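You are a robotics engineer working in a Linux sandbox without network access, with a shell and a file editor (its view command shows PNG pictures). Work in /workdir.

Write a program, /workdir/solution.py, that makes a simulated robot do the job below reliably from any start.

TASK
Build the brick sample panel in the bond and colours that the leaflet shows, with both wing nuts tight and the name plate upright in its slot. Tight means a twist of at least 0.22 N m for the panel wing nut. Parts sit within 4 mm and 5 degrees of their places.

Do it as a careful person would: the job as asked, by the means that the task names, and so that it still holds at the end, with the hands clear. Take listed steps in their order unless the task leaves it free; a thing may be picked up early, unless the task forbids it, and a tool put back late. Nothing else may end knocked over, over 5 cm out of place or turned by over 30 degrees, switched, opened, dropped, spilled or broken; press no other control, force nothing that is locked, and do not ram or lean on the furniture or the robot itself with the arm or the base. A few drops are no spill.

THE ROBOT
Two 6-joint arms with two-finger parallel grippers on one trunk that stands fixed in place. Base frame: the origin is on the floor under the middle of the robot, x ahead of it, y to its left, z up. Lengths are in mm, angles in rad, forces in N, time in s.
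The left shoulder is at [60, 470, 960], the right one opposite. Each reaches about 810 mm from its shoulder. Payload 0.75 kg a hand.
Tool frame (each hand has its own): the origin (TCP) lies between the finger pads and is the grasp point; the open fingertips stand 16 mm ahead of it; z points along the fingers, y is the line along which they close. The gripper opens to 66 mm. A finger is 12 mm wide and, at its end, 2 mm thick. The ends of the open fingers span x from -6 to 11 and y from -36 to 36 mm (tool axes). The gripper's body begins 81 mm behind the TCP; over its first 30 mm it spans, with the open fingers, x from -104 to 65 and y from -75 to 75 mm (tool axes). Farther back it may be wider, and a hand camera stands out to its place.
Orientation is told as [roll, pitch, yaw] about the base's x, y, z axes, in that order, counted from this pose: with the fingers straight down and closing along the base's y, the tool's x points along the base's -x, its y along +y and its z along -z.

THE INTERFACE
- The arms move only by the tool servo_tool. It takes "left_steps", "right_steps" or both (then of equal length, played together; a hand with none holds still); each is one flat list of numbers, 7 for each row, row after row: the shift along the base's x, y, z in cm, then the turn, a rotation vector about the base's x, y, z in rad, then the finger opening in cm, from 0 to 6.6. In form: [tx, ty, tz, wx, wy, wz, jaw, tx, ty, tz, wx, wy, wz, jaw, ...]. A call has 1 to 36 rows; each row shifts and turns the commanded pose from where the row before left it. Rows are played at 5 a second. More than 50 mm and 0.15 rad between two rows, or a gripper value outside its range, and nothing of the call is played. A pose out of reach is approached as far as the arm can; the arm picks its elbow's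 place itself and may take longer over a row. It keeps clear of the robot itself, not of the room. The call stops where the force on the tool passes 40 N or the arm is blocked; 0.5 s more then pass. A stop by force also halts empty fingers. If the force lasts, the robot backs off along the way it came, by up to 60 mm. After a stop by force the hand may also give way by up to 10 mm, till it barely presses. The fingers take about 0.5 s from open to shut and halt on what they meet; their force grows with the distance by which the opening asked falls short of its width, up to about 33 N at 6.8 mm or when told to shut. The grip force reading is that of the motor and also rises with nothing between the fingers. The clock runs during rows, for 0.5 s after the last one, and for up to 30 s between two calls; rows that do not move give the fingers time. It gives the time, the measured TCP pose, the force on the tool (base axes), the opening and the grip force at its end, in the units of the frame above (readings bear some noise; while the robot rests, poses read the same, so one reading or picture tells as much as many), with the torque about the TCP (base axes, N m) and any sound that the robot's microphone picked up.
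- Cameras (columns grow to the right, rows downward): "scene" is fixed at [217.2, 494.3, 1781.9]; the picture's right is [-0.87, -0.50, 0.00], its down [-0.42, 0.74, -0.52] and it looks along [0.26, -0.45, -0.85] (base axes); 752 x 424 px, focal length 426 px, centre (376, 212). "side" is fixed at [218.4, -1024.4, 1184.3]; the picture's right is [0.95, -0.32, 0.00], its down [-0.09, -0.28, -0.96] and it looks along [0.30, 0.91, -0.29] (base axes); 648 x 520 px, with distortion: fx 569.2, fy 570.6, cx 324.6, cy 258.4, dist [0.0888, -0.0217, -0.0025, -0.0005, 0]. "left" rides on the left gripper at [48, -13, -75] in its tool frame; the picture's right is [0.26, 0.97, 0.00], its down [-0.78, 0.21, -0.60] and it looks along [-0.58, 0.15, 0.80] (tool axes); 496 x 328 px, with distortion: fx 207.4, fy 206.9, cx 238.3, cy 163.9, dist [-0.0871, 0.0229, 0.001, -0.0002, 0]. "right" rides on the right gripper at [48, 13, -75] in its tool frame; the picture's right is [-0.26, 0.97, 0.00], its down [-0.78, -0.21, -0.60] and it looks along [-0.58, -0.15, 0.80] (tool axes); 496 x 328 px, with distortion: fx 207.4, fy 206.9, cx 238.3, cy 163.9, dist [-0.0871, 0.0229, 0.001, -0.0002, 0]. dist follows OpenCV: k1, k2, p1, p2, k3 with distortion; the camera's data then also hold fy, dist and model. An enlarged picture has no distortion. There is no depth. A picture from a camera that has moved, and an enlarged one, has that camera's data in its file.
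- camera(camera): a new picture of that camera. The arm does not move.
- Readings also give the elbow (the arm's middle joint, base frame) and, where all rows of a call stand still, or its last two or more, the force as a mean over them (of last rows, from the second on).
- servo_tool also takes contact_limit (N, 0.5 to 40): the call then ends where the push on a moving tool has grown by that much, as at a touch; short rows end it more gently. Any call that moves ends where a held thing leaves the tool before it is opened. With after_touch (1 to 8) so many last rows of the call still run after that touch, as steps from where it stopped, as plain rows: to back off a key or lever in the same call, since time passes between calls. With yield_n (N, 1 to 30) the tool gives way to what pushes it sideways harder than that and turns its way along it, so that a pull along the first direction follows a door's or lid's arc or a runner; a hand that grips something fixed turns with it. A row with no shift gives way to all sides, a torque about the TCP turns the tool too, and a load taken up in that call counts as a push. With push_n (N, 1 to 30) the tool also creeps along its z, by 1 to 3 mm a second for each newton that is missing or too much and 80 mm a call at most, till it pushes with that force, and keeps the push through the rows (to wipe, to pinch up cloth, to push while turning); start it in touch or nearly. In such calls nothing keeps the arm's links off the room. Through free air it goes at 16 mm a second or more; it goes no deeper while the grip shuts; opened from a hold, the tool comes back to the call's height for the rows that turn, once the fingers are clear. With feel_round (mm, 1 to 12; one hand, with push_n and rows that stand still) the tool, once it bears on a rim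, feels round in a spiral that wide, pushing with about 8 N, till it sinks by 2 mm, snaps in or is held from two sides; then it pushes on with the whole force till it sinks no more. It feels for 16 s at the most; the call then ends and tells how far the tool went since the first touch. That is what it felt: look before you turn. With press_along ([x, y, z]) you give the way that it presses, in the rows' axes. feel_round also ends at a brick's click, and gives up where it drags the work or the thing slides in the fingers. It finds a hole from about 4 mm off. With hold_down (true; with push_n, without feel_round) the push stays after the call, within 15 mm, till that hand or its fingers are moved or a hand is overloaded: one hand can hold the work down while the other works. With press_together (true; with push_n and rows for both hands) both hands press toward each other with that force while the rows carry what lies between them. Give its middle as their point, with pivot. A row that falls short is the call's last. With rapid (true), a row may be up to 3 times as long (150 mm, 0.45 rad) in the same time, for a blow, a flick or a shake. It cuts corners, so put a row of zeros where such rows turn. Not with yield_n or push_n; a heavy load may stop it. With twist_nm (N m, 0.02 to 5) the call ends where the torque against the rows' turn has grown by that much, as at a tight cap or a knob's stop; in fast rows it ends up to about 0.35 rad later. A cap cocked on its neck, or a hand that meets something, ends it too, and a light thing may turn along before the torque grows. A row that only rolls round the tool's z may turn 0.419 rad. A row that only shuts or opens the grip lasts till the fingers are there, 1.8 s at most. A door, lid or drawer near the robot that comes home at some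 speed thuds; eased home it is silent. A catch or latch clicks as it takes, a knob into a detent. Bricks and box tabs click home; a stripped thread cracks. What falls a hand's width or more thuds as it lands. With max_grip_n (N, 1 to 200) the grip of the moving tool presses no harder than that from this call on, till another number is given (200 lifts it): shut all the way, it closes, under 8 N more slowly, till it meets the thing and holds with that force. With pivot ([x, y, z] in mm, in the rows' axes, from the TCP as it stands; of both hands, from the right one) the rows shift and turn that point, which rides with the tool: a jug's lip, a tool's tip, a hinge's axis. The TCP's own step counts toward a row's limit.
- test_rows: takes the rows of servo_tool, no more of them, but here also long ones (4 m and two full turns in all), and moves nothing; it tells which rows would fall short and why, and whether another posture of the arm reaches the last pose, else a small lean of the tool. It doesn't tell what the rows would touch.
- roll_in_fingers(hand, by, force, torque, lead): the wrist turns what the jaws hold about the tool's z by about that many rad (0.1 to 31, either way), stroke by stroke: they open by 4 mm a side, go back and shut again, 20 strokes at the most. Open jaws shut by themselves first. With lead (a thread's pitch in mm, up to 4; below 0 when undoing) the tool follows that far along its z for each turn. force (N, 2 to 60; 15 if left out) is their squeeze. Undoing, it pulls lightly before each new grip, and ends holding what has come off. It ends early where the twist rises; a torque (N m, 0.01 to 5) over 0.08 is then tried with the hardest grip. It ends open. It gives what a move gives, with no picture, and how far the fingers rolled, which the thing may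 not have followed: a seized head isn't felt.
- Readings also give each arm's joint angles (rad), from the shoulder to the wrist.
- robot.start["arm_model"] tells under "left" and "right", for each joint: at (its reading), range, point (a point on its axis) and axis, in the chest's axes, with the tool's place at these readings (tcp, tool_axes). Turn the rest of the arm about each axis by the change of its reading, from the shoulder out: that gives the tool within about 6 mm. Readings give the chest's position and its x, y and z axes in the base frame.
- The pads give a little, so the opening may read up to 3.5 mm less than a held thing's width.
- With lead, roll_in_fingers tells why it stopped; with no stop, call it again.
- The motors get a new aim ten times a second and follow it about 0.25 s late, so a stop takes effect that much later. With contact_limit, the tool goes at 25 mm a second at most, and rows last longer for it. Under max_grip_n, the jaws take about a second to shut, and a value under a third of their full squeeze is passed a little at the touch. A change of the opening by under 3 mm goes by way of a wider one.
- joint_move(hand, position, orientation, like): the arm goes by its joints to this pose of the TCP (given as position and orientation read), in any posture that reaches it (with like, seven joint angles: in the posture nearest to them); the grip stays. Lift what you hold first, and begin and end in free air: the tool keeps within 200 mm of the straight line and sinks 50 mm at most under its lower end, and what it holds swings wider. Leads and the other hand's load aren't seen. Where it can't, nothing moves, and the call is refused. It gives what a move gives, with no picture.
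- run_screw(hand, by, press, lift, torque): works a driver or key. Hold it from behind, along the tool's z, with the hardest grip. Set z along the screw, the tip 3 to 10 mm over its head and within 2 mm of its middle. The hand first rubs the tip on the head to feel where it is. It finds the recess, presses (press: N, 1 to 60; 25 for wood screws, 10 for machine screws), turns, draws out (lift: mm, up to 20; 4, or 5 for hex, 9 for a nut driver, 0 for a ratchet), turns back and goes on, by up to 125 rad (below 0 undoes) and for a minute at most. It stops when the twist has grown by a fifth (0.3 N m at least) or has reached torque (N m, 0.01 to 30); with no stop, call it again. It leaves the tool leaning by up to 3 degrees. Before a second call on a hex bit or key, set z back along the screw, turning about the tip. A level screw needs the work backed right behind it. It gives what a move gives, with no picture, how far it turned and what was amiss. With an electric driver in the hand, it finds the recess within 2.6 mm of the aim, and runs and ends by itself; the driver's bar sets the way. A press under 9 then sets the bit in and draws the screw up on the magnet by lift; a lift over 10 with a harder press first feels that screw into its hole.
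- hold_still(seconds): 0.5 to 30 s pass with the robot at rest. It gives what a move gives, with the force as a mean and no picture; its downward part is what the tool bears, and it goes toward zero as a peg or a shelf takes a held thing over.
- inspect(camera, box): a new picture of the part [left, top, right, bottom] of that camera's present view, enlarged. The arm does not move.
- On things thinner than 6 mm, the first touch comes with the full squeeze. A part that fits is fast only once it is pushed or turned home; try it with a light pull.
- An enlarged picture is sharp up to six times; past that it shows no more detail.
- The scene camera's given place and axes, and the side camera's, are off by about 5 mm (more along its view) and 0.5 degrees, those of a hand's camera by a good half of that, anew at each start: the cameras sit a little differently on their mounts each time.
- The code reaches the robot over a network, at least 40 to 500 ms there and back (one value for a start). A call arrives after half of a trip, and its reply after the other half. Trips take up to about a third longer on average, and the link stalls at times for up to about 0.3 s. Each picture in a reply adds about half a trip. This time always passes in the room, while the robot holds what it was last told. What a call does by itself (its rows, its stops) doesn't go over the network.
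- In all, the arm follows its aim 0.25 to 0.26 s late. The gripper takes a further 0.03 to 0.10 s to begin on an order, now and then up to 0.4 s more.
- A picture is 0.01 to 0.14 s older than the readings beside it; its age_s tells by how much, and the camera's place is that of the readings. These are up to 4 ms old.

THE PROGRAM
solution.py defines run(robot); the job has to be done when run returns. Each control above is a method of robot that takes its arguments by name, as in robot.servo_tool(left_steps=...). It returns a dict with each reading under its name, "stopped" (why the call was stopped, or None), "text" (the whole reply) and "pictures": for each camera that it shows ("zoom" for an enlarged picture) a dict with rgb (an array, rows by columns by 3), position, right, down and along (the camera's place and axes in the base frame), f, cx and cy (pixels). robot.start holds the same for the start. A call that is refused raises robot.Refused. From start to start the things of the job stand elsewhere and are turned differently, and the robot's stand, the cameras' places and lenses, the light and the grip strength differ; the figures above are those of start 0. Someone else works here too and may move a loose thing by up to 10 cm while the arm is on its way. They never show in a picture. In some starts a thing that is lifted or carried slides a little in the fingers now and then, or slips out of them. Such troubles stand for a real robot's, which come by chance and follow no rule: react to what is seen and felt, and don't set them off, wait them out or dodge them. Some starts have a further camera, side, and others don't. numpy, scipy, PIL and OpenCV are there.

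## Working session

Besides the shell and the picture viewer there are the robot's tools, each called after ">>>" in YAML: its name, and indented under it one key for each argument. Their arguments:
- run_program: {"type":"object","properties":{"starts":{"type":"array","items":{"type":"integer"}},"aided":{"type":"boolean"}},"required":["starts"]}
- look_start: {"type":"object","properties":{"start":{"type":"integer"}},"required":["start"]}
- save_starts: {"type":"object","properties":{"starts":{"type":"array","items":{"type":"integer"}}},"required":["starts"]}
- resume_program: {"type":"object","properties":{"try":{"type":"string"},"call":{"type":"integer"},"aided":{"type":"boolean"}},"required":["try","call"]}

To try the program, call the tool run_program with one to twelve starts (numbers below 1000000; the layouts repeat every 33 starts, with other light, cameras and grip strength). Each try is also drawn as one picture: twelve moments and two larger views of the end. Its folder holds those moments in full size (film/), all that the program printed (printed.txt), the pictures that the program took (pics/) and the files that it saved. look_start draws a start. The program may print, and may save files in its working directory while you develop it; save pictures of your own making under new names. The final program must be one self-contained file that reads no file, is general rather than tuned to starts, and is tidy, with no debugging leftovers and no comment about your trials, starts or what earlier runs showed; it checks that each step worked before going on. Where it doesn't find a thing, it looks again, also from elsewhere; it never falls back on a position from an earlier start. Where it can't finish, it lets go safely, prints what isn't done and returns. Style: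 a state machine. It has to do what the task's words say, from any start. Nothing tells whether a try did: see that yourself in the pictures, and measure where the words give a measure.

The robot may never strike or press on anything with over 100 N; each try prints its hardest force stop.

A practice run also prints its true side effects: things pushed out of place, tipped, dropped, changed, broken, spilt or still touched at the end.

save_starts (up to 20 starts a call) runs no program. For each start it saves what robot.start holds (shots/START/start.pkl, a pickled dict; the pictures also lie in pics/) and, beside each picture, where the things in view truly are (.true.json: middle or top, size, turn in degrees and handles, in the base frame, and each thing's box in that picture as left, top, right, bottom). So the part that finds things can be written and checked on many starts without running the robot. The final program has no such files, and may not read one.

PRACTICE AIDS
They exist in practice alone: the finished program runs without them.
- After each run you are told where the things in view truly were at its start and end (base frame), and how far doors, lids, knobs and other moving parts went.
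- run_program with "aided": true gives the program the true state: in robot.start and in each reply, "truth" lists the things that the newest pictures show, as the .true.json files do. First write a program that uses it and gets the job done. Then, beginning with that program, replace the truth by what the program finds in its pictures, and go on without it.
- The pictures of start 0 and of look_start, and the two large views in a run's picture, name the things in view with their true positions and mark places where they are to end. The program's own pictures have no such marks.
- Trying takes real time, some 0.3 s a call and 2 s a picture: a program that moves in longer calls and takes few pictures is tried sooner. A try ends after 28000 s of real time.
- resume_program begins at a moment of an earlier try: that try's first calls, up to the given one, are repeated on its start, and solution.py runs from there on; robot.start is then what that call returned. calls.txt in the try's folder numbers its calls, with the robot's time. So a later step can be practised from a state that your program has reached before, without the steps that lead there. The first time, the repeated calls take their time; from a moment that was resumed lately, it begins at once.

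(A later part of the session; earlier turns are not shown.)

>>> run_program:
  starts: [103,115,106,111]
  aided: true

```text
start 103: the program ran to its end; ended at 1833 s after 956 calls; force stops 1, the hardest at 40 N; side effects: none; picture: runs/056_start103/film.png
truly, at the start (base frame, mm): brick slip middle [420.0, 295.0, 768.0], turned -89.0 degrees; brick slip middle [467.0, -445.0, 768.0], turned -96.0 degrees; joint rail middle [398.0, -52.0, 746.0], turned -89.0 degrees; half brick slip middle [591.0, 249.0, 768.0], turned -86.0 degrees; brick slip middle [397.0, -408.0, 768.0], turned -89.0 degrees; half brick slip middle [754.0, 235.0, 768.0], turned -68.0 degrees; joint rail middle [454.0, -89.0, 746.0], turned -91.0 degrees; brick slip middle [508.0, 342.0, 768.0], turned -90.0 degrees; brick slip middle [520.0, -415.0, 768.0], turned -90.0 degrees; joint rail middle [516.0, -40.0, 746.0], turned -92.0 degrees; half brick slip middle [581.0, -385.0, 768.0], turned -92.0 degrees; brick slip middle [467.0, 327.0, 768.0], turned -90.0 degrees; half brick slip middle [650.0, -396.0, 768.0], turned -103.0 degrees; joint rail middle [588.0, -92.0, 746.0], turned -91.0 degrees; name plate middle [690.0, 275.0, 768.0], turned -90.0 degrees; panel wing nut middle [654.0, -494.0, 751.0], turned -116.0 degrees
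truly, at the end (base frame, mm): brick slip middle [670.0, 43.0, 782.0], turned -90.0 degrees; brick slip middle [670.0, -163.0, 782.0], turned -90.0 degrees; joint rail middle [670.0, -61.0, 814.0], turned -90.0 degrees; half brick slip middle [671.0, 94.0, 845.0], turned -90.0 degrees; brick slip middle [671.0, -60.0, 845.0], turned -90.0 degrees; half brick slip middle [670.0, -214.0, 845.0], turned -90.0 degrees; joint rail middle [670.0, -60.0, 877.0], turned -90.0 degrees; brick slip middle [671.0, 43.0, 908.0], turned -90.0 degrees; brick slip middle [670.0, -163.0, 908.0], turned -90.0 degrees; joint rail middle [670.0, -61.0, 940.0], turned -90.0 degrees; half brick slip middle [671.0, 94.0, 971.0], turned -90.0 degrees; brick slip middle [671.0, -60.0, 971.0], turned -90.0 degrees; half brick slip middle [671.0, -214.0, 971.0], turned -90.0 degrees; joint rail middle [671.0, -59.0, 1002.0], turned -90.0 degrees; name plate middle [623.0, -60.0, 768.0], turned -90.0 degrees; panel wing nut middle [670.0, -269.0, 1017.0], turned 151.0 degrees
Trouble: the full brown slip does not go into the channel
Trouble: a hole of the rail does not go on its rod
Trouble: the half red has left the fingers
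Trouble: the half red has left the fingers
Trouble: the full red has left the fingers

start 115: the program ran to its end; ended at 1988 s after 867 calls; force stops 0; side effects: none; picture: runs/056_start115/film.png
truly, at the start (base frame, mm): brick slip middle [339.0, 336.0, 768.0], turned -89.0 degrees; brick slip middle [400.0, -452.0, 768.0], turned -91.0 degrees; joint rail middle [356.0, -71.0, 746.0], turned -89.0 degrees; half brick slip middle [513.0, 306.0, 768.0], turned -91.0 degrees; brick slip middle [350.0, -427.0, 768.0], turned -86.0 degrees; half brick slip middle [675.0, 295.0, 768.0], turned -97.0 degrees; joint rail middle [409.0, -46.0, 746.0], turned -91.0 degrees; brick slip middle [463.0, 313.0, 768.0], turned -86.0 degrees; brick slip middle [443.0, -432.0, 768.0], turned -89.0 degrees; joint rail middle [466.0, -88.0, 746.0], turned -91.0 degrees; half brick slip middle [525.0, -340.0, 768.0], turned -88.0 degrees; brick slip middle [401.0, 305.0, 768.0], turned -88.0 degrees; half brick slip middle [600.0, -365.0, 768.0], turned -53.0 degrees; joint rail middle [528.0, -31.0, 746.0], turned -90.0 degrees; name plate middle [640.0, 275.0, 768.0], turned -90.0 degrees; panel wing nut middle [559.0, -457.0, 751.0], turned -93.0 degrees
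truly, at the end (base frame, mm): brick slip middle [620.0, 43.0, 782.0], turned -90.0 degrees; brick slip middle [620.0, -163.0, 782.0], turned -90.0 degrees; joint rail middle [620.0, -61.0, 814.0], turned -90.0 degrees; half brick slip middle [621.0, 94.0, 845.0], turned -90.0 degrees; brick slip middle [620.0, -60.0, 845.0], turned -90.0 degrees; half brick slip middle [620.0, -214.0, 845.0], turned -90.0 degrees; joint rail middle [620.0, -60.0, 877.0], turned -90.0 degrees; brick slip middle [620.0, 43.0, 908.0], turned -90.0 degrees; brick slip middle [620.0, -163.0, 908.0], turned -90.0 degrees; joint rail middle [620.0, -61.0, 940.0], turned -90.0 degrees; half brick slip middle [620.0, 94.0, 971.0], turned -90.0 degrees; brick slip middle [620.0, -59.0, 971.0], turned -90.0 degrees; half brick slip middle [620.0, -214.0, 971.0], turned -90.0 degrees; joint rail middle [621.0, -60.0, 1002.0], turned -90.0 degrees; name plate middle [572.0, -60.0, 768.0], turned -90.0 degrees; panel wing nut middle [620.0, -269.0, 1017.0], turned 168.0 degrees
Trouble: the half buff has left the fingers

start 106: the program ran to its end; ended at 637 s after 216 calls; force stops 0; side effects: none; picture: runs/056_start106/film.png
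truly, at the start (base frame, mm): brick slip middle [345.0, 360.0, 768.0], turned -83.0 degrees; brick slip middle [418.0, -414.0, 768.0], turned -98.0 degrees; joint rail middle [360.0, 6.0, 746.0], turned -90.0 degrees; half brick slip middle [541.0, 304.0, 768.0], turned -88.0 degrees; brick slip middle [338.0, -405.0, 768.0], turned -90.0 degrees; half brick slip middle [597.0, 301.0, 768.0], turned -97.0 degrees; joint rail middle [408.0, -3.0, 746.0], turned -90.0 degrees; brick slip middle [486.0, 353.0, 768.0], turned -92.0 degrees; brick slip middle [479.0, -387.0, 768.0], turned -95.0 degrees; joint rail middle [459.0, -22.0, 746.0], turned -90.0 degrees; half brick slip middle [538.0, -315.0, 768.0], turned -89.0 degrees; brick slip middle [437.0, 338.0, 768.0], turned -94.0 degrees; half brick slip middle [582.0, -337.0, 768.0], turned -91.0 degrees; joint rail middle [518.0, 1.0, 746.0], turned -90.0 degrees; name plate middle [640.0, 325.0, 768.0], turned -90.0 degrees; panel wing nut middle [572.0, 452.0, 751.0], turned -102.0 degrees
truly, at the end (base frame, mm): brick slip middle [344.0, 359.0, 768.0], turned -81.0 degrees; brick slip middle [620.0, -113.0, 782.0], turned -90.0 degrees; joint rail middle [619.0, -11.0, 814.0], turned -90.0 degrees; half brick slip middle [469.0, 220.0, 760.0], turned -98.0 degrees; brick slip middle [620.0, -9.0, 845.0], turned -90.0 degrees; half brick slip middle [620.0, 144.0, 845.0], turned -90.0 degrees; joint rail middle [408.0, -3.0, 746.0], turned -90.0 degrees; brick slip middle [620.0, 92.0, 782.0], turned -90.0 degrees; brick slip middle [479.0, -387.0, 768.0], turned -95.0 degrees; joint rail middle [459.0, -22.0, 746.0], turned -90.0 degrees; half brick slip middle [538.0, -315.0, 768.0], turned -89.0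 degrees; brick slip middle [437.0, 338.0, 768.0], turned -94.0 degrees; half brick slip middle [582.0, -337.0, 768.0], turned -91.0 degrees; joint rail middle [518.0, 1.0, 746.0], turned -90.0 degrees; name plate middle [640.0, 325.0, 768.0], turned -90.0 degrees; panel wing nut middle [572.0, 452.0, 751.0], turned -102.0 degrees
Trouble: the full brown has left the fingers
Trouble: there is no place to put the half red down
Trouble: there is no place to put the half red down
Trouble: there is no place to put the half red down
Trouble: there is no place to put the half red down
Trouble: there is no place to put the half red down
Trouble: there is no place to put the half red down
Trouble: stopped in row 10 (left hand): the held thing left the tool; the commanded pose is now the measured one
Not done: the half red slip 3 of course 2
Not done: the rail on course 2
Not done: the full brown slip 1 of course 3
Not done: the full brown slip 2 of course 3
Not done: the rail on course 3
Not done: the half buff slip 1 of course 4
Not done: the full red slip 2 of course 4
Not done: the half buff slip 3 of course 4
Not done: the rail on course 4
Not done: the name plate
Not done: the right wing nut
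Not done: the left wing nut

start 111: the program ran to its end; ended at 1562 s after 791 calls; force stops 0; side effects: none; picture: runs/056_start111/film.png
truly, at the start (base frame, mm): brick slip middle [354.0, 334.0, 768.0], turned -92.0 degrees; brick slip middle [416.0, -390.0, 768.0], turned -91.0 degrees; joint rail middle [347.0, -12.0, 746.0], turned -89.0 degrees; half brick slip middle [541.0, 295.0, 768.0], turned -88.0 degrees; brick slip middle [364.0, -391.0, 768.0], turned -88.0 degrees; half brick slip middle [696.0, 270.0, 768.0], turned -127.0 degrees; joint rail middle [401.0, -49.0, 746.0], turned -91.0 degrees; brick slip middle [471.0, 394.0, 768.0], turned -86.0 degrees; brick slip middle [474.0, -366.0, 768.0], turned -84.0 degrees; joint rail middle [459.0, -7.0, 746.0], turned -90.0 degrees; half brick slip middle [522.0, -326.0, 768.0], turned -88.0 degrees; brick slip middle [406.0, 347.0, 768.0], turned -91.0 degrees; half brick slip middle [612.0, -347.0, 768.0], turned -127.0 degrees; joint rail middle [540.0, 3.0, 746.0], turned -89.0 degrees; name plate middle [640.0, 325.0, 768.0], turned -90.0 degrees; panel wing nut middle [530.0, -429.0, 751.0], turned -105.0 degrees
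truly, at the end (base frame, mm): brick slip middle [620.0, 93.0, 908.0], turned -90.0 degrees; brick slip middle [620.0, -113.0, 908.0], turned -90.0 degrees; joint rail middle [620.0, -10.0, 814.0], turned -90.0 degrees; half brick slip middle [621.0, 144.0, 845.0], turned -90.0 degrees; brick slip middle [620.0, -9.0, 845.0], turned -90.0 degrees; half brick slip middle [620.0, -164.0, 845.0], turned -90.0 degrees; joint rail middle [620.0, -11.0, 877.0], turned -90.0 degrees; brick slip middle [620.0, 93.0, 782.0], turned -90.0 degrees; brick slip middle [620.0, -113.0, 782.0], turned -90.0 degrees; joint rail middle [620.0, -11.0, 940.0], turned -90.0 degrees; half brick slip middle [620.0, 144.0, 971.0], turned -90.0 degrees; brick slip middle [621.0, -10.0, 971.0], turned -90.0 degrees; half brick slip middle [620.0, -164.0, 971.0], turned -90.0 degrees; joint rail middle [621.0, -11.0, 1003.0], turned -90.0 degrees; name plate middle [574.0, -11.0, 768.0], turned -90.0 degrees; panel wing nut middle [620.0, -219.0, 1017.0], turned -178.0 degrees
```

```bash
cd /workdir && cat ov; ./ov 056_start106 | cut -c1-260 | tail -80
```

```text
#!/bin/bash
# overview of a run's log
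d=$(ls -d /workdir/runs/${1:-*}* | tail -1)
grep -nE "MARK|STATE (rec|mend|give|fetch|fin)|TROUBLE|Trouble:|rel |pick|TEXT|missing|landed|RESYNC|RELOC|review " $d/log.txt | cut -c1-${2:-190}
70:#18 172s missing {}
72:#18 172s STATE fetch the full brown slip 1 of course 1
75:#18 172s pick full brown left [342.1 359.0 740.0] z [0.0 -0.2 -1.0] skew 0.0
83:#26 192s TROUBLE                                                                ~~~~~^^
91:    pick(hand,thing,grip)
93:  File "/workdir/src/65_handling.py", line 72, in pick
96:lib.Trouble: the full brown has left the fingers
98:#26 192s STATE recover the full brown slip 1 of course 1
132:#41 311s missing {}
134:#41 311s STATE fetch the full brown slip 1 of course 1
137:#41 311s pick full brown left [482.1 352.8 739.9] z [0.0 -0.2 -1.0] skew 0.0
155:#60 363s landed [-10.3 -9.4 -103.2 99.8 1.2 -0.1] 0 4 11
160:#65 369s rel [-0.2 -0.8 0.7] [-0.1 -0.6 -0.1] 0.66
161:#65 369s MARK  real 757s
163:#65 369s STATE fetch the full brown slip 2 of course 1
166:#65 369s pick full brown right [414.8 -412.6 740.0] z [0.0 0.2 -1.0] skew 0.0
186:#88 409s landed [-9.5 -10.5 -100.5 102.5 -0.5 0.5] 0 4 11
191:#93 414s rel [-1.0 1.3 0.1] [0.0 1.4 0.2] 0.67
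192:#93 414s MARK  real 829s
194:#93 414s STATE review the rail on course 1
196:#94 414s review 0.81 0.5
198:#94 414s STATE fetch the rail on course 1
199:#94 414s pick rail left [359.8 9.5 739.9] z [0.0 -0.5 -0.9] skew 0.0
240:#150 503s rel [0.6 -0.2 -0.4] [-0.1 -0.1 -0.0] 0.53
241:#150 503s MARK  real 980s
243:#150 503s STATE fetch the half red slip 1 of course 2
246:#150 503s pick half red left [594.9 304.8 739.9] z [0.0 0.0 -1.0] skew 0.0
265:#169 538s landed [-8.1 -7.8 -50.0 51.5 1.0 0.8] 0 4 11
266:#170 540s landed [-9.7 -9.6 -50.0 51.5 0.2 0.1] 0 4 12.2
271:#175 545s rel [-0.1 0.7 0.3] [-0.0 -0.9 0.1] 0.65
272:#175 545s MARK  real 1046s
274:#175 545s STATE fetch the full buff slip 2 of course 2
277:#175 545s pick full buff right [340.8 -402.0 740.0] z [0.0 0.6 -0.8] skew 0.0
296:#192 584s landed [-8.2 -6.2 -102.0 101.0 -1.2 -0.7] 0 4 11
297:#193 586s landed [-8.5 -7.0 -102.3 100.7 -1.6 -0.7] 0 4 12.2
298:#194 587s landed [-10.3 -9.4 -102.1 100.9 -1.4 -0.8] 0 4 13.4
303:#199 592s rel [-0.2 -0.3 0.5] [0.2 -0.8 0.1] 0.6
304:#199 592s MARK  real 1121s
306:#199 592s STATE fetch the half red slip 3 of course 2
310:#199 592s pick half red left [539.8 308.1 740.0] z [0.3 0.8 -0.5] skew 57.08
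324:#213 630s TROUBLE ine 44, in fetch
336:lib.Trouble: there is no place to put the half red down
338:#213 630s STATE recover the half red slip 3 of course 2
339:#213 630s TROUBLE                                                                      ~~~~~^^
349:lib.Trouble: there is no place to put the half red down
351:#213 630s STATE recover the half red slip 3 of course 2
352:#213 630s TROUBLE                                                                      ~~~~~^^
362:lib.Trouble: there is no place to put the half red down
364:#213 630s STATE recover the half red slip 3 of course 2
365:#213 630s TROUBLE                                                                      ~~~~~^^
375:lib.Trouble: there is no place to put the half red down
377:#213 630s STATE recover the half red slip 3 of course 2
378:#213 630s TROUBLE                                                                      ~~~~~^^
388:lib.Trouble: there is no place to put the half red down
390:#213 630s STATE give_up the half red slip 3 of course 2
391:#213 630s TROUBLE      ~~~~~^^
401:lib.Trouble: there is no place to put the half red down
403:#213 630s STATE finish the half red slip 3 of course 2
404:#214 635s TEXT ['stopped in row 10 (left hand): the held thing left the tool; the commanded pose is now the measured one']
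405:#216 637s TROUBLE say('STATE',state.__name__,self.steps and self.step.name); state=state()
416:lib.Trouble: stopped in row 10 (left hand): the held thing left the tool; the commanded pose is now the measured one
```

View /workdir/runs/056_start106/film.png

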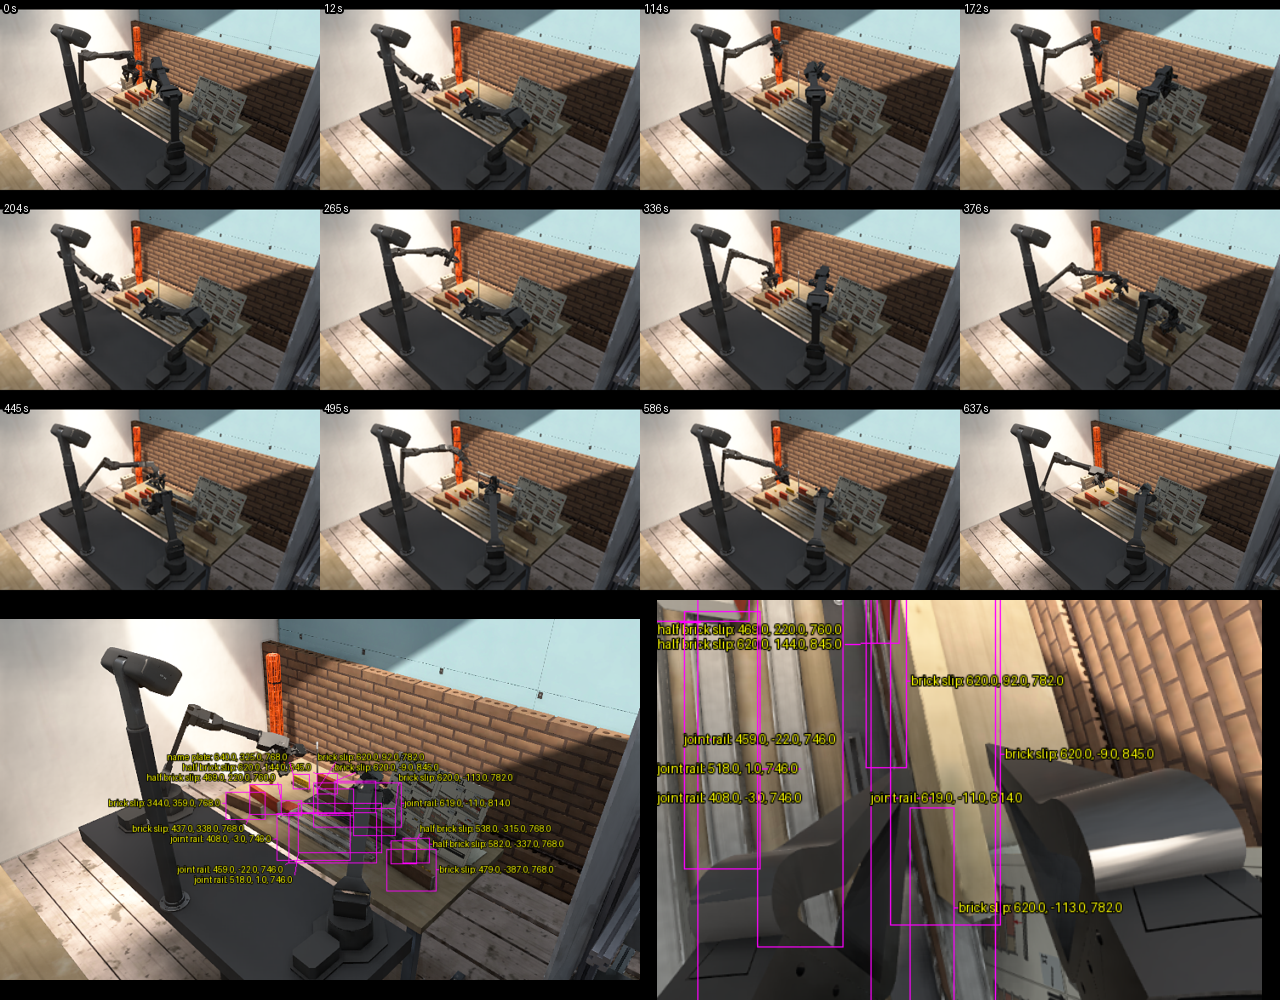

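```bash
cd /workdir && cat src/65_handling.py src/70_slips.py src/60_moves.py
```

```text
# Picking things up, putting them down and passing them on. A grip is the tool's pose in the thing's frame.
LIFT,BERTH=70.,11.
MASS={'full':0.42,'half':0.21,'rail':0.25,'plate':0.03,'nut':0.03}
def top_grip(height,depth,tilt,camera_side,along=0.):
    """A grip that closes across a thing from above, tilted along it."""
    return tool_with(rx(tilt)@rz(-camera_side*np.pi/2)@DOWN,FINGERTIP,np.array([0,along,height-depth]))
def closing_axis(grip): return int(np.argmax(np.abs(grip[:3,1])*[2,1,1]))
def width_in(thing,grip): return (thing.shape.high-thing.shape.low)[closing_axis(grip)]
def skew_of(grip): return np.arccos(min(1,abs(grip[closing_axis(grip),1])))
def pad_cover(thing,grip):
    """The least and the greatest y, in the tool's frame, of what lies of a thing between the pads."""
    grid=np.meshgrid(*(np.linspace(a,b,int((b-a)/1.5)+2) for a,b in zip(thing.shape.low,thing.shape.high)),sparse=True)
    x,y,z=(sum(row[axis]*grid[axis] for axis in range(3))+row[3] for row in inverse(grip)[:3])
    covered=y[(z<TIP_Z+2)&(np.abs(x-FINGERTIP[0])<7.4+0.17*(TIP_Z-z))]
    return (covered.min(),covered.max()) if len(covered) else (0.,0.)
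def jaw_for(thing,grip):
    if skew_of(grip)<4*DEG: return min(OPEN,width_in(thing,grip)+14)
    return min(OPEN,2*np.abs(pad_cover(thing,grip)).max()+8)
def pad_doubt(grip,shift,turn):
    """The doubt of a held thing that may have slid along the pads and turned on them by so much."""
    across=np.arange(3)==closing_axis(grip)
    return doubt_of(np.where(across,0.3,shift),np.where(across,turn,0.7))
def shut_on(hand,thing,grip):
    """Shuts the fingers on a thing, which rides with the hand from now on; the pads square it up as far as friction lets them."""
    hand.grip(0); dbg.state(hand,'shut')
    width,skew=width_in(thing,grip),skew_of(grip)
    if not 0.85*width-2<hand.gap<(width+20*np.sin(skew))/np.cos(skew)+2.5: raise Trouble(f'the {thing.kind} is not between the fingers')
    local=inverse(hand.pose)@thing.pose; normal=local[:3,closing_axis(grip)]*np.sign(local[1,closing_axis(grip)])
    turn=unit(np.cross(normal,EY))*np.arccos(min(1,normal[1])); poses=[]
    far_edge=apply(local,thing.shape.high*[1,0,1]+apply(grip,FINGERTIP)*EY)
    for part in np.linspace(1,0,1 if skew<4*DEG or width<5 else 2+int(skew/(8*DEG))):
        held=turned(local,rotation(part*turn),far_edge)
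        poses.append(shifted(held,-np.mean(pad_cover(thing,inverse(held)))*EY))
    thing.put(hand.pose@poses[0],pad_doubt(grip,1.2+10*skew,1.2),hand); hand.load=MASS[family(thing.kind)]
    return poses
def has_lost(hand): return hand.held is not None and hand.gap<0.4*width_in(hand.held,inverse(hand.held.local))
def let_go(hand,pose,doubt,parent=None):
    hand.held.put(pose,doubt,parent); hand.load=0.
def room_to_pick(hand,thing,pose,grip,lift=LIFT):
    T=pose@grip; return hand.room_at([T,back(T,30),back(T,60),shifted(T,lift*EZ)],jaw_for(thing,grip),[thing],berth=BERTH)
def rated_grips(hand,thing,pose,grips):
    """Those of the grips in which a thing can be picked up from a pose, with their costs; the best first."""
    rooms=[room_to_pick(hand,thing,pose,grip) for grip in grips]
    return sorted([(0.5*rank-min(room,2),grip) for rank,(room,grip) in enumerate(zip(rooms,grips)) if room>-4],key=lambda rated:rated[0])
def skew_grip(hand,thing):
    """For a thing that is too far or too hemmed in for a square grip: the least skew one that hooks its far top edge, or None."""
    high,mass=thing.shape.high,MASS[family(thing.kind)]; aside=min(high[1]-6,15/mass)
    def grip_of(v,camera_side):
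        tilt,tip,twist,along=v; R=rz(twist)@ry(-tip)@top_grip(0,0,tilt,camera_side)[:3,:3]
        grip=tool_with(R,FINGERTIP-(8+max(0,high[2]/8-10*tip))*EZ,high*[1,0,1]+along*EY)
        return grip@frame(p=np.mean(pad_cover(thing,grip))*EY)
    def cost(v,camera_side):
        grip=grip_of(v,camera_side); T=thing.pose@grip; beyond=norm(back(T,WRIST_TO_TCP)[:3,3]-shoulder(hand.side))-592
        room=hand.room_at([T,back(T,35)],jaw_for(thing,grip),[thing],0.3,BERTH) if beyond<8 else -np.inf
        return 0.1*np.arccos(abs(grip[0,1]))/DEG+0.05*mass*abs(v[3])+0.1*abs(v[0])+0.2*max(0,beyond)-np.clip(room,-30,4)
    limits=[(-1.1,1.1),(0,0.95),np.array([-1,1])*min(0.5,26/high[1]),(-aside,aside)]
    found=[(differential_evolution(cost,limits,(side,),maxiter=22,popsize=9,seed=1,polish=False),side) for side in (1,-1)]
    best,side=min(found,key=lambda result:result[0].fun); dbg.say('skew',best.x*[57,57,57,1],side,best.fun)
    return grip_of(best.x,side) if best.fun<8 else None
def pick(hand,thing,grip,way_out=()):
    """Picks a thing up; way_out holds shifts that first free it from where it sits."""
    world=hand.world
    def target(distance=0): return back(thing.pose@grip,distance)
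    make_room(hand,[target(),target(80)]); dbg.say('pick',thing.kind,hand.name,thing.pose[:3,3],'z',grip[:3,2],'skew',skew_of(grip)/DEG)
    hand.travel(target(60),jaw_for(thing,grip)); confirm(hand,thing); dbg.true(thing,'seen')
    hand.move(target(30),step=25); world.look(hand.name); hand.settle(target(30),tolerance=1.2)
    hand.move(target(),step=15); hand.settle(target(),tolerance=1.5,tries=1); dbg.say('miss',difference(target(),hand.pose)[:3])
    poses=shut_on(hand,thing,grip)
    if way_out: hand.move(*(shifted(hand.pose,shift) for shift in way_out),step=5,touch=True); dbg.state(hand,'out')
    for _ in range(3):
        why=hand.move(lifted(hand) if skew_of(grip)<25*DEG else back(hand.pose,60),step=20)
        if has_lost(hand): raise Trouble(f'the {thing.kind} has left the fingers')
        if not why: break
    else: raise Trouble(why)
    if len(poses)>1:
        views={hand.name:world.picture(hand.name),'scene':world.picture('scene',middle_of(thing),2*thing.shape.high[1]+80)}
        world.locate(thing,[hand.pose@pose for pose in poses],doubt_of((2,2,4),4),views); dbg.true(thing,'skew held'); dbg.say('skew',skew_of(inverse(thing.local))/DEG,thing.match)
def lifted(hand):
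    """The tool's pose straight above, or a little nearer where the arm would be stretched too far."""
    toward=unit((shoulder(hand.side)-hand.pose[:3,3])*[1,1,0])
    poses=[shifted(hand.pose,LIFT*EZ+nearer*toward) for nearer in range(0,30,3)]
    return next((T for T in poses if (q:=hand.joints_for(T)) is not None and hand.allows(q,JOINT_MARGIN/2)),poses[-1])
def confirm(hand,thing):
    """Makes sure, from the hand that hovers over it and if need be from the scene camera, that a thing still is where it was.
    A thing that a survey has found again at the same place is believed."""
    world,was=hand.world,middle_of(thing); view=world.picture(hand.name); reach=dict(full=100,half=60,plate=30,nut=12,rail=0)[family(thing.kind)]
    world.locate(thing,slides(thing.pose,reach),lying(1.5,0.7,thing.pose),{hand.name:view})
    if resize(world,hand.name,view,thing) or norm(middle_of(thing)-was)>25: raise Trouble(f'the {thing.kind} is not as it was seen')
    hue=hue_of(view,hand.camera.pose,world.scene(),world.things.index(thing)); dbg.say('confirm',thing.match,hue)
    if thing.match>(0.15 if hue in (None,hue_due(thing.kind)) else 0.3): return
    world.look('scene',middle_of(thing),2*thing.shape.high[1]+80); dbg.say('second look',thing.match)
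    if (thing.match or 0)<0.33 and not any(norm(was-spot)<12 for spot in world.missed):
        world.things.remove(thing); world.missed.append(was)
        raise Trouble(f'the {thing.kind} is not where it was')
def is_free(planes,thing,pose,room):
    """Whether a thing in this pose would have so much room to the solids with these planes."""
    balls=thing.shape.balls; outside=(planes[:,:,:3]@apply(pose,balls[:,:3]).T+planes[:,:,3:]).max(1)
    return (outside-balls[:,3]).min()>room
def free_spots(hand,thing):
    """Poses in which a thing would stand on the table clear of all others, those between the arms first."""
    world=hand.world; planes=world.obstacles([thing,world.table]); edge=apply(world.table.pose,world.table.shape.low)[0]
    spots=sorted(itertools.product(edge+np.arange(30,270,10),range(-400,381,20)),key=lambda spot:np.hypot(spot[0]-400,spot[1]))
    return (pose for pose in (place(x,y,TABLE_Z) for x,y in spots) if is_free(planes,thing,pose,14))
def can_put(hand,thing,grip,spot):
    return hand.room_at([spot@grip,back(spot@grip,50),shifted(spot@grip,40*EZ)],jaw_for(thing,grip),[thing],berth=BERTH)>-2
def put_down(hand,spot):
    world,thing=hand.world,hand.held
    def at(height): return shifted(spot,height*EZ)@inverse(thing.local)
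    make_room(hand,[at(0),at(80)]); hand.travel(at(25)); thing.loosen(pad_doubt(inverse(thing.local),2,2))
    world.look(hand.name); world.look('scene',spot[:3,3],1.2*thing.shape.high[1]*2+100); dbg.true(thing,'to put')
    hand.settle(at(12),tolerance=1.5,tries=2); hand.move(at(2),at(-2.5),step=6,touch=True)
    jaw=jaw_for(thing,inverse(thing.local)); let_go(hand,place(*thing.pose[:2,3],TABLE_Z,yaw_of(thing.pose)),lying(2,1))
    hand.grip(jaw); hand.move(back(hand.pose,50),step=20,touch=True); world.look(hand.name); dbg.true(thing,'put')
def set_aside(hand,suits):
    """Puts the held thing down on a free spot, if it can be on one that suits. A rail held from the front goes down edge first."""
    thing=hand.held; grip=inverse(thing.local); rest=frame(ry(70*DEG),21*EZ) if thing.kind=='rail' and grip[0,2]>0.8 else np.eye(4)
    spots=[spot@rest for spot in itertools.islice(free_spots(hand,thing),80) if can_put(hand,thing,grip,spot@rest)]
    if not spots: raise Trouble(f'there is no place to put the {thing.kind} down')
    put_down(hand,next(filter(suits,spots),spots[0]))
def fetch(hand,things,grips,any_grips):
    """Gets one of the things into a hand in one of the grips. If none lies right for that, one is first set down where it does."""
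    for tries_left in (3,2,1,0):
        ways=[(*rated,thing) for thing in things for rated in rated_grips(hand,thing,thing.pose,grips)]
        if ways:
            _,grip,thing=min(ways,key=lambda way:way[0])
            pick(hand,thing,grip)
            return thing
        if tries_left:
            giver,thing,grip=way_to_bring(hand.world,things,any_grips); pick(giver,thing,grip)
            set_aside(giver,lambda spot:rated_grips(hand,thing,spot,grips))
            if giver is not hand: giver.travel(home(giver))
    raise Trouble(f'no {things[0].kind} comes within reach of the {hand.name} hand')
def way_to_bring(world,things,any_grips):
    """A hand, one of the things and a grip with which it can be brought to a free spot between the arms."""
    pairs=sorted(itertools.product(world.hands.values(),things),key=lambda pair:norm(pair[1].pose[:3,3]-shoulder(pair[0].side)))
    for hand,thing in pairs:
        spots=list(itertools.islice(free_spots(hand,thing),3))
        for _,grip in rated_grips(hand,thing,thing.pose,any_grips(hand)):
            if any(can_put(hand,thing,grip,spot) for spot in spots): return hand,thing,grip
    for hand,thing in pairs[:2]:
        grip=skew_grip(hand,thing)
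        if grip is not None: return hand,thing,grip
    raise Trouble(f'no {things[0].kind} can be reached')
def hand_over(giver,spot,grip):
    """The giver shows what it holds at the pose spot, and the other hand takes it in this grip."""
    world,taker,thing=giver.world,giver.other,giver.held; given=inverse(thing.local)
    def target(distance=0): return back(thing.pose@grip,distance)
    jaw=jaw_for(thing,grip)+12; taker.travel(back(spot@grip,110),jaw); giver.travel(spot@given); taker.move(target(70)); thing.loosen(pad_doubt(given,2,1.5))
    world.look(giver.name); world.look(taker.name); world.look('scene',middle_of(thing),2*thing.shape.high[1]+60); dbg.true(thing,'shown')
    taker.move(target(35)); world.look(taker.name); taker.settle(target(35),tolerance=1.2)
    taker.move(target(),step=15); taker.settle(target(),tolerance=1.5,tries=2); dbg.say('miss',difference(target(),taker.pose)[:3]); world.look(giver.name)
    shut_on(taker,thing,grip); giver.load=0.; thing.loosen(doubt_of(0.5,1.2))
    giver.grip(jaw_for(thing,given)+5); giver.move(back(giver.pose,60),step=20); world.look(giver.name); world.look(taker.name); dbg.true(thing,'taken')
# Laying a slip. The panel is too far away to set one down upright: it lands leaning, with its near lower edge
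# against the near lip, and the near finger then stands it up.
SLIP_DEPTH,SLIP_JAW,RAISING_JAW,HOVER,ENTRY=15.,34.,28.,66.,-6.
def leaning(seat,lean,x,y=0.,z=0.):
    """A slip's pose when it leans toward the robot and has its near lower edge at x, y, z from its seat."""
    return seat@frame(ry(-lean),(x,y,z))@frame(p=SLIP_THICK/2*EX)
def raising(seat,grip,lean,more):
    """Tool poses and openings with which the near fingertip stands a leaning slip up, while the tool leans more."""
    corner=np.array([TIP_X0 if grip[2,0]>0 else TIP_X1,0,TIP_Z]); _,y,z=apply(grip,corner); poses=[]
    parts=np.array([0,0.1,0.25,0.45,0.65,0.85,1]); jaws=np.interp(parts,[0,0.45],[SLIP_THICK+1,RAISING_JAW])
    for part,jaw in zip(parts,jaws):
        R=(leaning(seat,lean+more*part,0)@grip)[:3,:3]; height=z+(SLIP_HEIGHT-12-z)*part
        point=apply(leaning(seat,lean*(1-part)+2*DEG*part,-10.5),[-SLIP_THICK/2,y,height])
        poses.append(tool_with(R,corner-np.sign(grip[0,1])*jaw/2*EY,point))
    return poses,jaws
def way_to_lay(hand,seat,grip,least=0.):
    """The least lean at which a slip in this grip can be landed, the lean for coming in, and the tool's further lean."""
    def clear(lean,x,z): return hand.room_at([leaning(seat,lean,x,0,z)@grip],SLIP_THICK+4)>5
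    def stands(lean,more):
        steps,_=raising(seat,grip,lean,more)
        return hand.room_at([steps[3],steps[-1],back(steps[-1],35)],SLIP_JAW)>4
    for lean in np.arange(12,49,2)*DEG:
        if lean>=least and clear(lean-DEG,ENTRY-1,0) and clear(lean,ENTRY-1,0) and clear(lean,-12,-2):
            high=next((lean+extra for extra in np.arange(0,25,2)*DEG if all(clear(lean+extra*part,ENTRY-1,HOVER*part) for part in (1,0.65,0.3))),None)
            more=next((more for more in np.arange(0,17,4)*DEG if stands(lean,more)),None)
            if high is not None and more is not None: return lean,high,more
    return None
def slip_grips(hand,most=70):
    return [top_grip(SLIP_HEIGHT,SLIP_DEPTH,-hand.side*tilt,-hand.side*camera_side) for tilt in np.arange(0,most+1,10)*DEG for camera_side in (1,-1)]
def grips_to_lay(hand,seat):
    """Grips in which a slip can be laid on its seat, the best first, and the least lean that they need."""
    rated=[]
    for number,grip in enumerate(slip_grips(hand,50)):
        way=way_to_lay(hand,seat,grip)
        if way: rated.append((np.dot(way,[1,0.2,0.2])+0.12*abs(grip[1,2])+4*DEG*(number%2),number,way[0],grip))
    return [grip for *_,grip in sorted(rated)],min([lean for _,_,lean,_ in rated],default=np.inf)
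def course_floor(course): return CHANNEL_FLOOR+course*(SLIP_HEIGHT+WEB)

class SlipStep(Step):
    """A course is laid from the left; each slip is slid against the one before it, and the last comes down along its rod."""
    def __init__(self,world,course,number):
        kinds=COURSES[course]; lengths=[2*shape_of(kind).high[1] for kind in kinds]
        super().__init__(world,kinds[number],f'the {kinds[number]} slip {number+1} of course {course+1}')
        self.z,self.last=course_floor(course),number==len(kinds)-1; self.grip=self.way=None; self.least_lean=0.
        self.y,self.toward,self.aside=ROD_Y-4-sum(lengths[:number])-lengths[number]/2,1,4+2*number
        if self.last: self.y,self.toward,self.aside=4-ROD_Y+lengths[number]/2,-1,-2
    def seat(self): return self.world.base.pose@place(0,self.y,self.z)
    def fetch(self):
        things=self.stock(); options=[]
        for hand in self.world.hands.values():
            grips,lean=grips_to_lay(hand,self.seat()); at_hand=any(thing.pose[1,3]*hand.side>0 for thing in things)
            options.append((lean-8*DEG*at_hand,hand.side,hand,grips)); dbg.say(hand.name,'lean',lean/DEG)
        *_,self.hand,grips=min(options)
        if not grips: raise Trouble(f'the place of {self.name} cannot be reached')
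        self.part=fetch(self.hand,things,grips,slip_grips)
    def plan(self):
        self.grip=inverse(self.part.local); self.way=way_to_lay(self.hand,self.seat(),self.grip,self.least_lean)
        if self.way is None: raise Trouble(f'the {self.kind} slip cannot be laid in this grip')
        dbg.say('lean',np.array(self.way)/DEG)
    def at(self,x,y,z):
        """The tool's pose when the slip's near lower edge is at x, z from the seat and y beyond it."""
        return leaning(self.seat(),np.interp(z,[0,HOVER],self.way[:2]),x,self.toward*y,z)@inverse(self.part.local)
    def edge(self):
        """The x, y and z of both ends of the slip's near lower edge."""
        ends=[[-SLIP_THICK/2,y,0] for y in (self.part.shape.low[1],self.part.shape.high[1])]
        return apply(inverse(self.seat())@self.part.pose,ends).T
    def focus(self): return apply(self.seat(),[-15,0,40]),1.2*FULL
    def watch(self,poses):
        middle,end=self.focus()[0],self.part.shape.high[1]
        points=middle+[[0,y,z] for y in (-end,0,end) for z in (0,60)]
        watch(self.hand.other,points,middle+[-190,-170*self.hand.side,150],room_needed(self.hand,poses))
    def fit(self):
        hand=self.hand; self.plan(); self.watch([self.at(ENTRY,0,z) for z in (0,72,140)])
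        hand.travel(self.at(ENTRY,-max(self.aside,3),HOVER+4)); self.part.loosen(pad_doubt(inverse(self.part.local),(2,4,2),1.5)); self.look(); dbg.true(self.part,'hover')
        self.plan(); self.enter(); hand.move(self.at(ENTRY,-self.aside,9),step=15,touch=True)
        self.look(); dbg.true(self.part,'low'); dbg.say('edge',self.edge()); self.land(); self.stand_up()
    def enter(self):
        """Lowers the slip beside its neighbour; the last of a course has to find its gap."""
        hand=self.hand
        for attempt in range(4):
            hand.settle(self.at(ENTRY,-max(self.aside,1),HOVER),tolerance=1.2,tries=2)
            if not self.last: return
            hand.move(*(self.at(ENTRY,attempt-self.aside,z) for z in (HOVER-2,SLIP_HEIGHT-18)),step=9,touch=True)
            self.part.loosen(pad_doubt(inverse(self.part.local),1,1.5)); self.world.look(hand.other.name); dbg.say('gap',self.edge())
            if self.edge()[2].max()<SLIP_HEIGHT-7: return
        raise Trouble(f'the {self.kind} slip does not go into its gap')
    def land(self):
        """Sets the near lower edge down in the channel and draws it against the near lip; over the lip it is lifted again."""
        hand=self.hand; ahead,pull,depth,way_in=0,11,4,[self.at(ENTRY,3,7),self.at(ENTRY-1,2,-3)]
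        for _ in range(7):
            why=hand.move(*way_in,self.at(ahead-pull,2,-depth),step=4,touch=True,landing=True)
            x,_,z=self.edge(); way_in=[]; dbg.say('landed',self.edge(),ahead,depth,pull)
            if x.min()<-12.5 or x.min()<-11.5 and z.mean()>1.7:
                ahead,pull,depth=min(ahead-10.5-x.min(),5),11,4
                hand.move(self.at(x.mean(),-1,12),step=6,touch=True); hand.settle(self.at(ENTRY,-1,12),tolerance=1.5,tries=2)
                self.part.loosen(pad_doubt(inverse(self.part.local),1,1.5)); self.look(); way_in=[self.at(ENTRY+ahead/2,2,z) for z in (7,-3)]
            elif why or x.min()>-6.5 and hand.reading('force')[0]>20: break
            elif z.mean()>1.7: depth,pull=depth+2,pull+0.8*(x.max()>-8)
            elif x.mean()>-9.2 or x.max()>-7.8: pull+=1.2
            else: return
        if x.min()<-12.5 or x.max()>-7 or z.mean()>3:
            self.least_lean=min(self.way[0]+7*DEG,30*DEG); hand.move(self.at(x.mean(),-1,20),step=8,touch=True)
            raise Trouble(f'the {self.kind} slip does not go into the channel')
    def stand_up(self):
        hand=self.hand; self.thuds=self.world.thuds; lean,_,more=self.way; steps,_=raising(self.seat(),inverse(self.part.local),lean,more)
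        let_go(hand,self.seat(),doubt_of((2,1.5,1),(0.3,6,0.4)),self.world.base)
        here=hand.pose; ahead=shifted(here,2*here[:3,1]*np.sign(here[0,1]))
        hand.play([hand.joints_for(T) for T in (here,here,ahead,ahead)],[0,24,24,24],touch=True)
        hand.play([hand.joints_for(T) for T in steps[2:]],[RAISING_JAW+1]*5,touch=True)
        hand.move(back(hand.pose,35),step=15,jaw=SLIP_JAW)
    def sits(self,shift,turn):
        """The last slip of a course is held by its gap; the others must leave room for it."""
        return abs(shift[0])<2.5 and -3.5<shift[2]<1.8 and norm(turn)<3.5*DEG and (self.last or -1.8<shift[1]<3.5)
    def mend(self):
        """The far finger tips the slip back between the fingers, and it is lifted a little and landed anew."""
        hand,slip,seat,grip=self.hand,self.part,self.seat(),self.grip; along=self.misfit()[0][1]; lean,_,more=self.way
        behind=tool_with((leaning(seat,lean+more,0)@grip)[:3,:3],FINGERTIP+np.sign(grip[0,1])*21*EY,apply(slip.pose,[17,0,50]))
        held=leaning(seat,lean+4*DEG,-9.5,along); deep=back(held@grip,-7); self.watch([behind,back(behind,60)])
        hand.travel(back(behind,25),42,ignore=[slip]); hand.settle(back(behind,25),tolerance=1.5,tries=2); hand.move(behind,step=10)
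        poses=between(behind,deep,4,1); hand.play([hand.joints_for(T) for T in poses],np.linspace(40,24,len(poses)),touch=True)
        hand.move(held@grip,step=4,touch=True); hand.grip(0)
        if hand.gap<SLIP_THICK/2: self.forget()
        slip.put(hand.pose@inverse(grip),doubt_of(1,1)); shut_on(hand,slip,grip)
        slip.loosen(pad_doubt(grip,2,1.5)); hand.move(self.at(ENTRY,-2,12)); self.look(); dbg.true(slip,'again'); self.land(); self.stand_up()
# Poses and looks that the skills share
def pointing(azimuth,lean,roll=0.):
    """The tool's axes when it leans from straight down toward an azimuth; without roll it closes level, its camera below."""
    return rz(azimuth)@ry(-lean)@DOWN@rz(roll)
def tool_with(R,local,point):
    """The tool pose with axes R that has this point of the tool's frame at a point of the base frame."""
    return frame(R,point-R@np.array(local,float))
def back(T,distance): return T@frame(p=-distance*EZ)
FINGERTIP=np.array([(TIP_X0+TIP_X1)/2,0,TIP_Z])
def shows(hand,T,points):
    """How badly a shut hand at tool pose T sees these points: the share that is hidden or near the picture's rim."""
    lens,eye=hand.world.lenses[hand.name],T@hand.camera.local
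    around=(np.reshape(points,(-1,1,3))+np.vstack([10*np.eye(3),-10*np.eye(3)])).reshape(-1,3); rays=around-eye[:3,3]
    scene=[(finger.shape,T) for finger in hand.fingers]+[(body.shape,body.pose) for body in hand.world.things]
    hidden=cast(scene,eye[:3,3],rays)[0]<1-40/norm(rays)
    return np.mean(hidden|~lens.inside(lens.project(eye,around),20))
def viewpoint(hand,points,wish,keep_off,care=1):
    """A clear tool pose with the camera near the place wish and with a free view of these points; care weighs the view more."""
    random,options,rated,room=np.random.default_rng(2),[],[],hand.clearance(0)
    for _ in range(600*care):
        eye=wish+random.normal(0,random.uniform(5,60),3); sight=unit(np.reshape(points,(-1,3)).mean(0)-eye)
        R=pointing(np.arctan2(sight[1],sight[0])+random.normal(0,0.5),np.arccos(-sight[2])+random.normal(0,0.5),random.normal(0,0.5)+random.choice([0,1.57,-1.57]))
        T=tool_with(R,hand.camera.local[:3,3],eye)
        q=hand.joints_for(T) if (R@hand.camera.local[:3,2])@sight>0.8 else None
        if q is not None: options.append((norm(eye-wish)/50+0.5*np.abs(q-hand.q).max()+2*max(0,0.35-q[4]),len(options),T,q))
    for cost,_,T,q in sorted(options):
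        if rated and cost>min(rated)[0]: break
        cost+=6*care*shows(hand,T,points)
        if (not rated or cost<min(rated)[0]) and room(q)>25 and not in_the_way(hand,keep_off,q): rated.append((cost,len(rated),T))
    if not rated: raise Trouble(f'the {hand.name} hand finds no place to look from')
    return min(rated)[2]
def azimuth_to(hand,point):
    d=point-shoulder(hand.side); return np.arctan2(d[1],d[0])
def middle_of(thing): return apply(thing.pose,thing.shape.middle)
def home(hand): return frame(pointing(-0.5*hand.side,0.3,-hand.side*np.pi/2+0.5*hand.side),[330,350*hand.side,1030])
def parked(hand):
    """A pose in which the arm hides none of the table from the scene camera."""
    return frame(pointing(-0.8*hand.side,1.,0.6*hand.side),[185,170*hand.side,1035])
def at_home(hand): return norm(hand.pose[:3,3]-home(hand)[:3,3])<20
def in_the_way(hand,postures,q=None):
    own=hand.filling()(hand.q if q is None else q)
    return any(room_between(own,balls)<30 for balls in postures)
def room_needed(hand,poses,bare=False): return [hand.filling(None,bare)(q) for q in map(hand.joints_for,poses) if q is not None]
def make_room(hand,poses):
    """Sends the other hand home if it is near these poses."""
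    if in_the_way(hand.other,room_needed(hand,poses)): hand.other.travel(home(hand.other))
def relieve(hand):
    """Where the shoulder cannot lift its load, the wrist swings that toward the robot till it can, and the shoulder rises."""
    qs=[hand.q]
    while hand.overloaded(qs[-1],0.6) and len(qs)<18:
        wanted=shifted(chain(hand.side,qs[-1])[0]@hand.held.local,[-12,0,2])
        qs.append(hand.without_shoulder(qs[-1],wanted,(120,10,120)))
    if len(qs)>1:
        if not at_home(hand.other): hand.other.travel(home(hand.other))
        hand.play(qs[1:]+[qs[-1]-[0,lift,0,0,0,0] for lift in np.linspace(0.02,0.25,10)],touch=True); dbg.state(hand,'relieved'); dbg.say(np.array(qs[-1]),gravity(hand.side,qs[-1],hand.load)[1])
def watch(hand,points,wish,keep_off):
    """Brings a hand's camera near the place wish, with a free view of these points, unless it is as good as there."""
    if norm(hand.camera.pose[:3,3]-wish)>100 or hand.jaw or shows(hand,hand.pose,points)>0.15 or in_the_way(hand,keep_off):
        hand.travel(viewpoint(hand,points,wish,keep_off),0)
```

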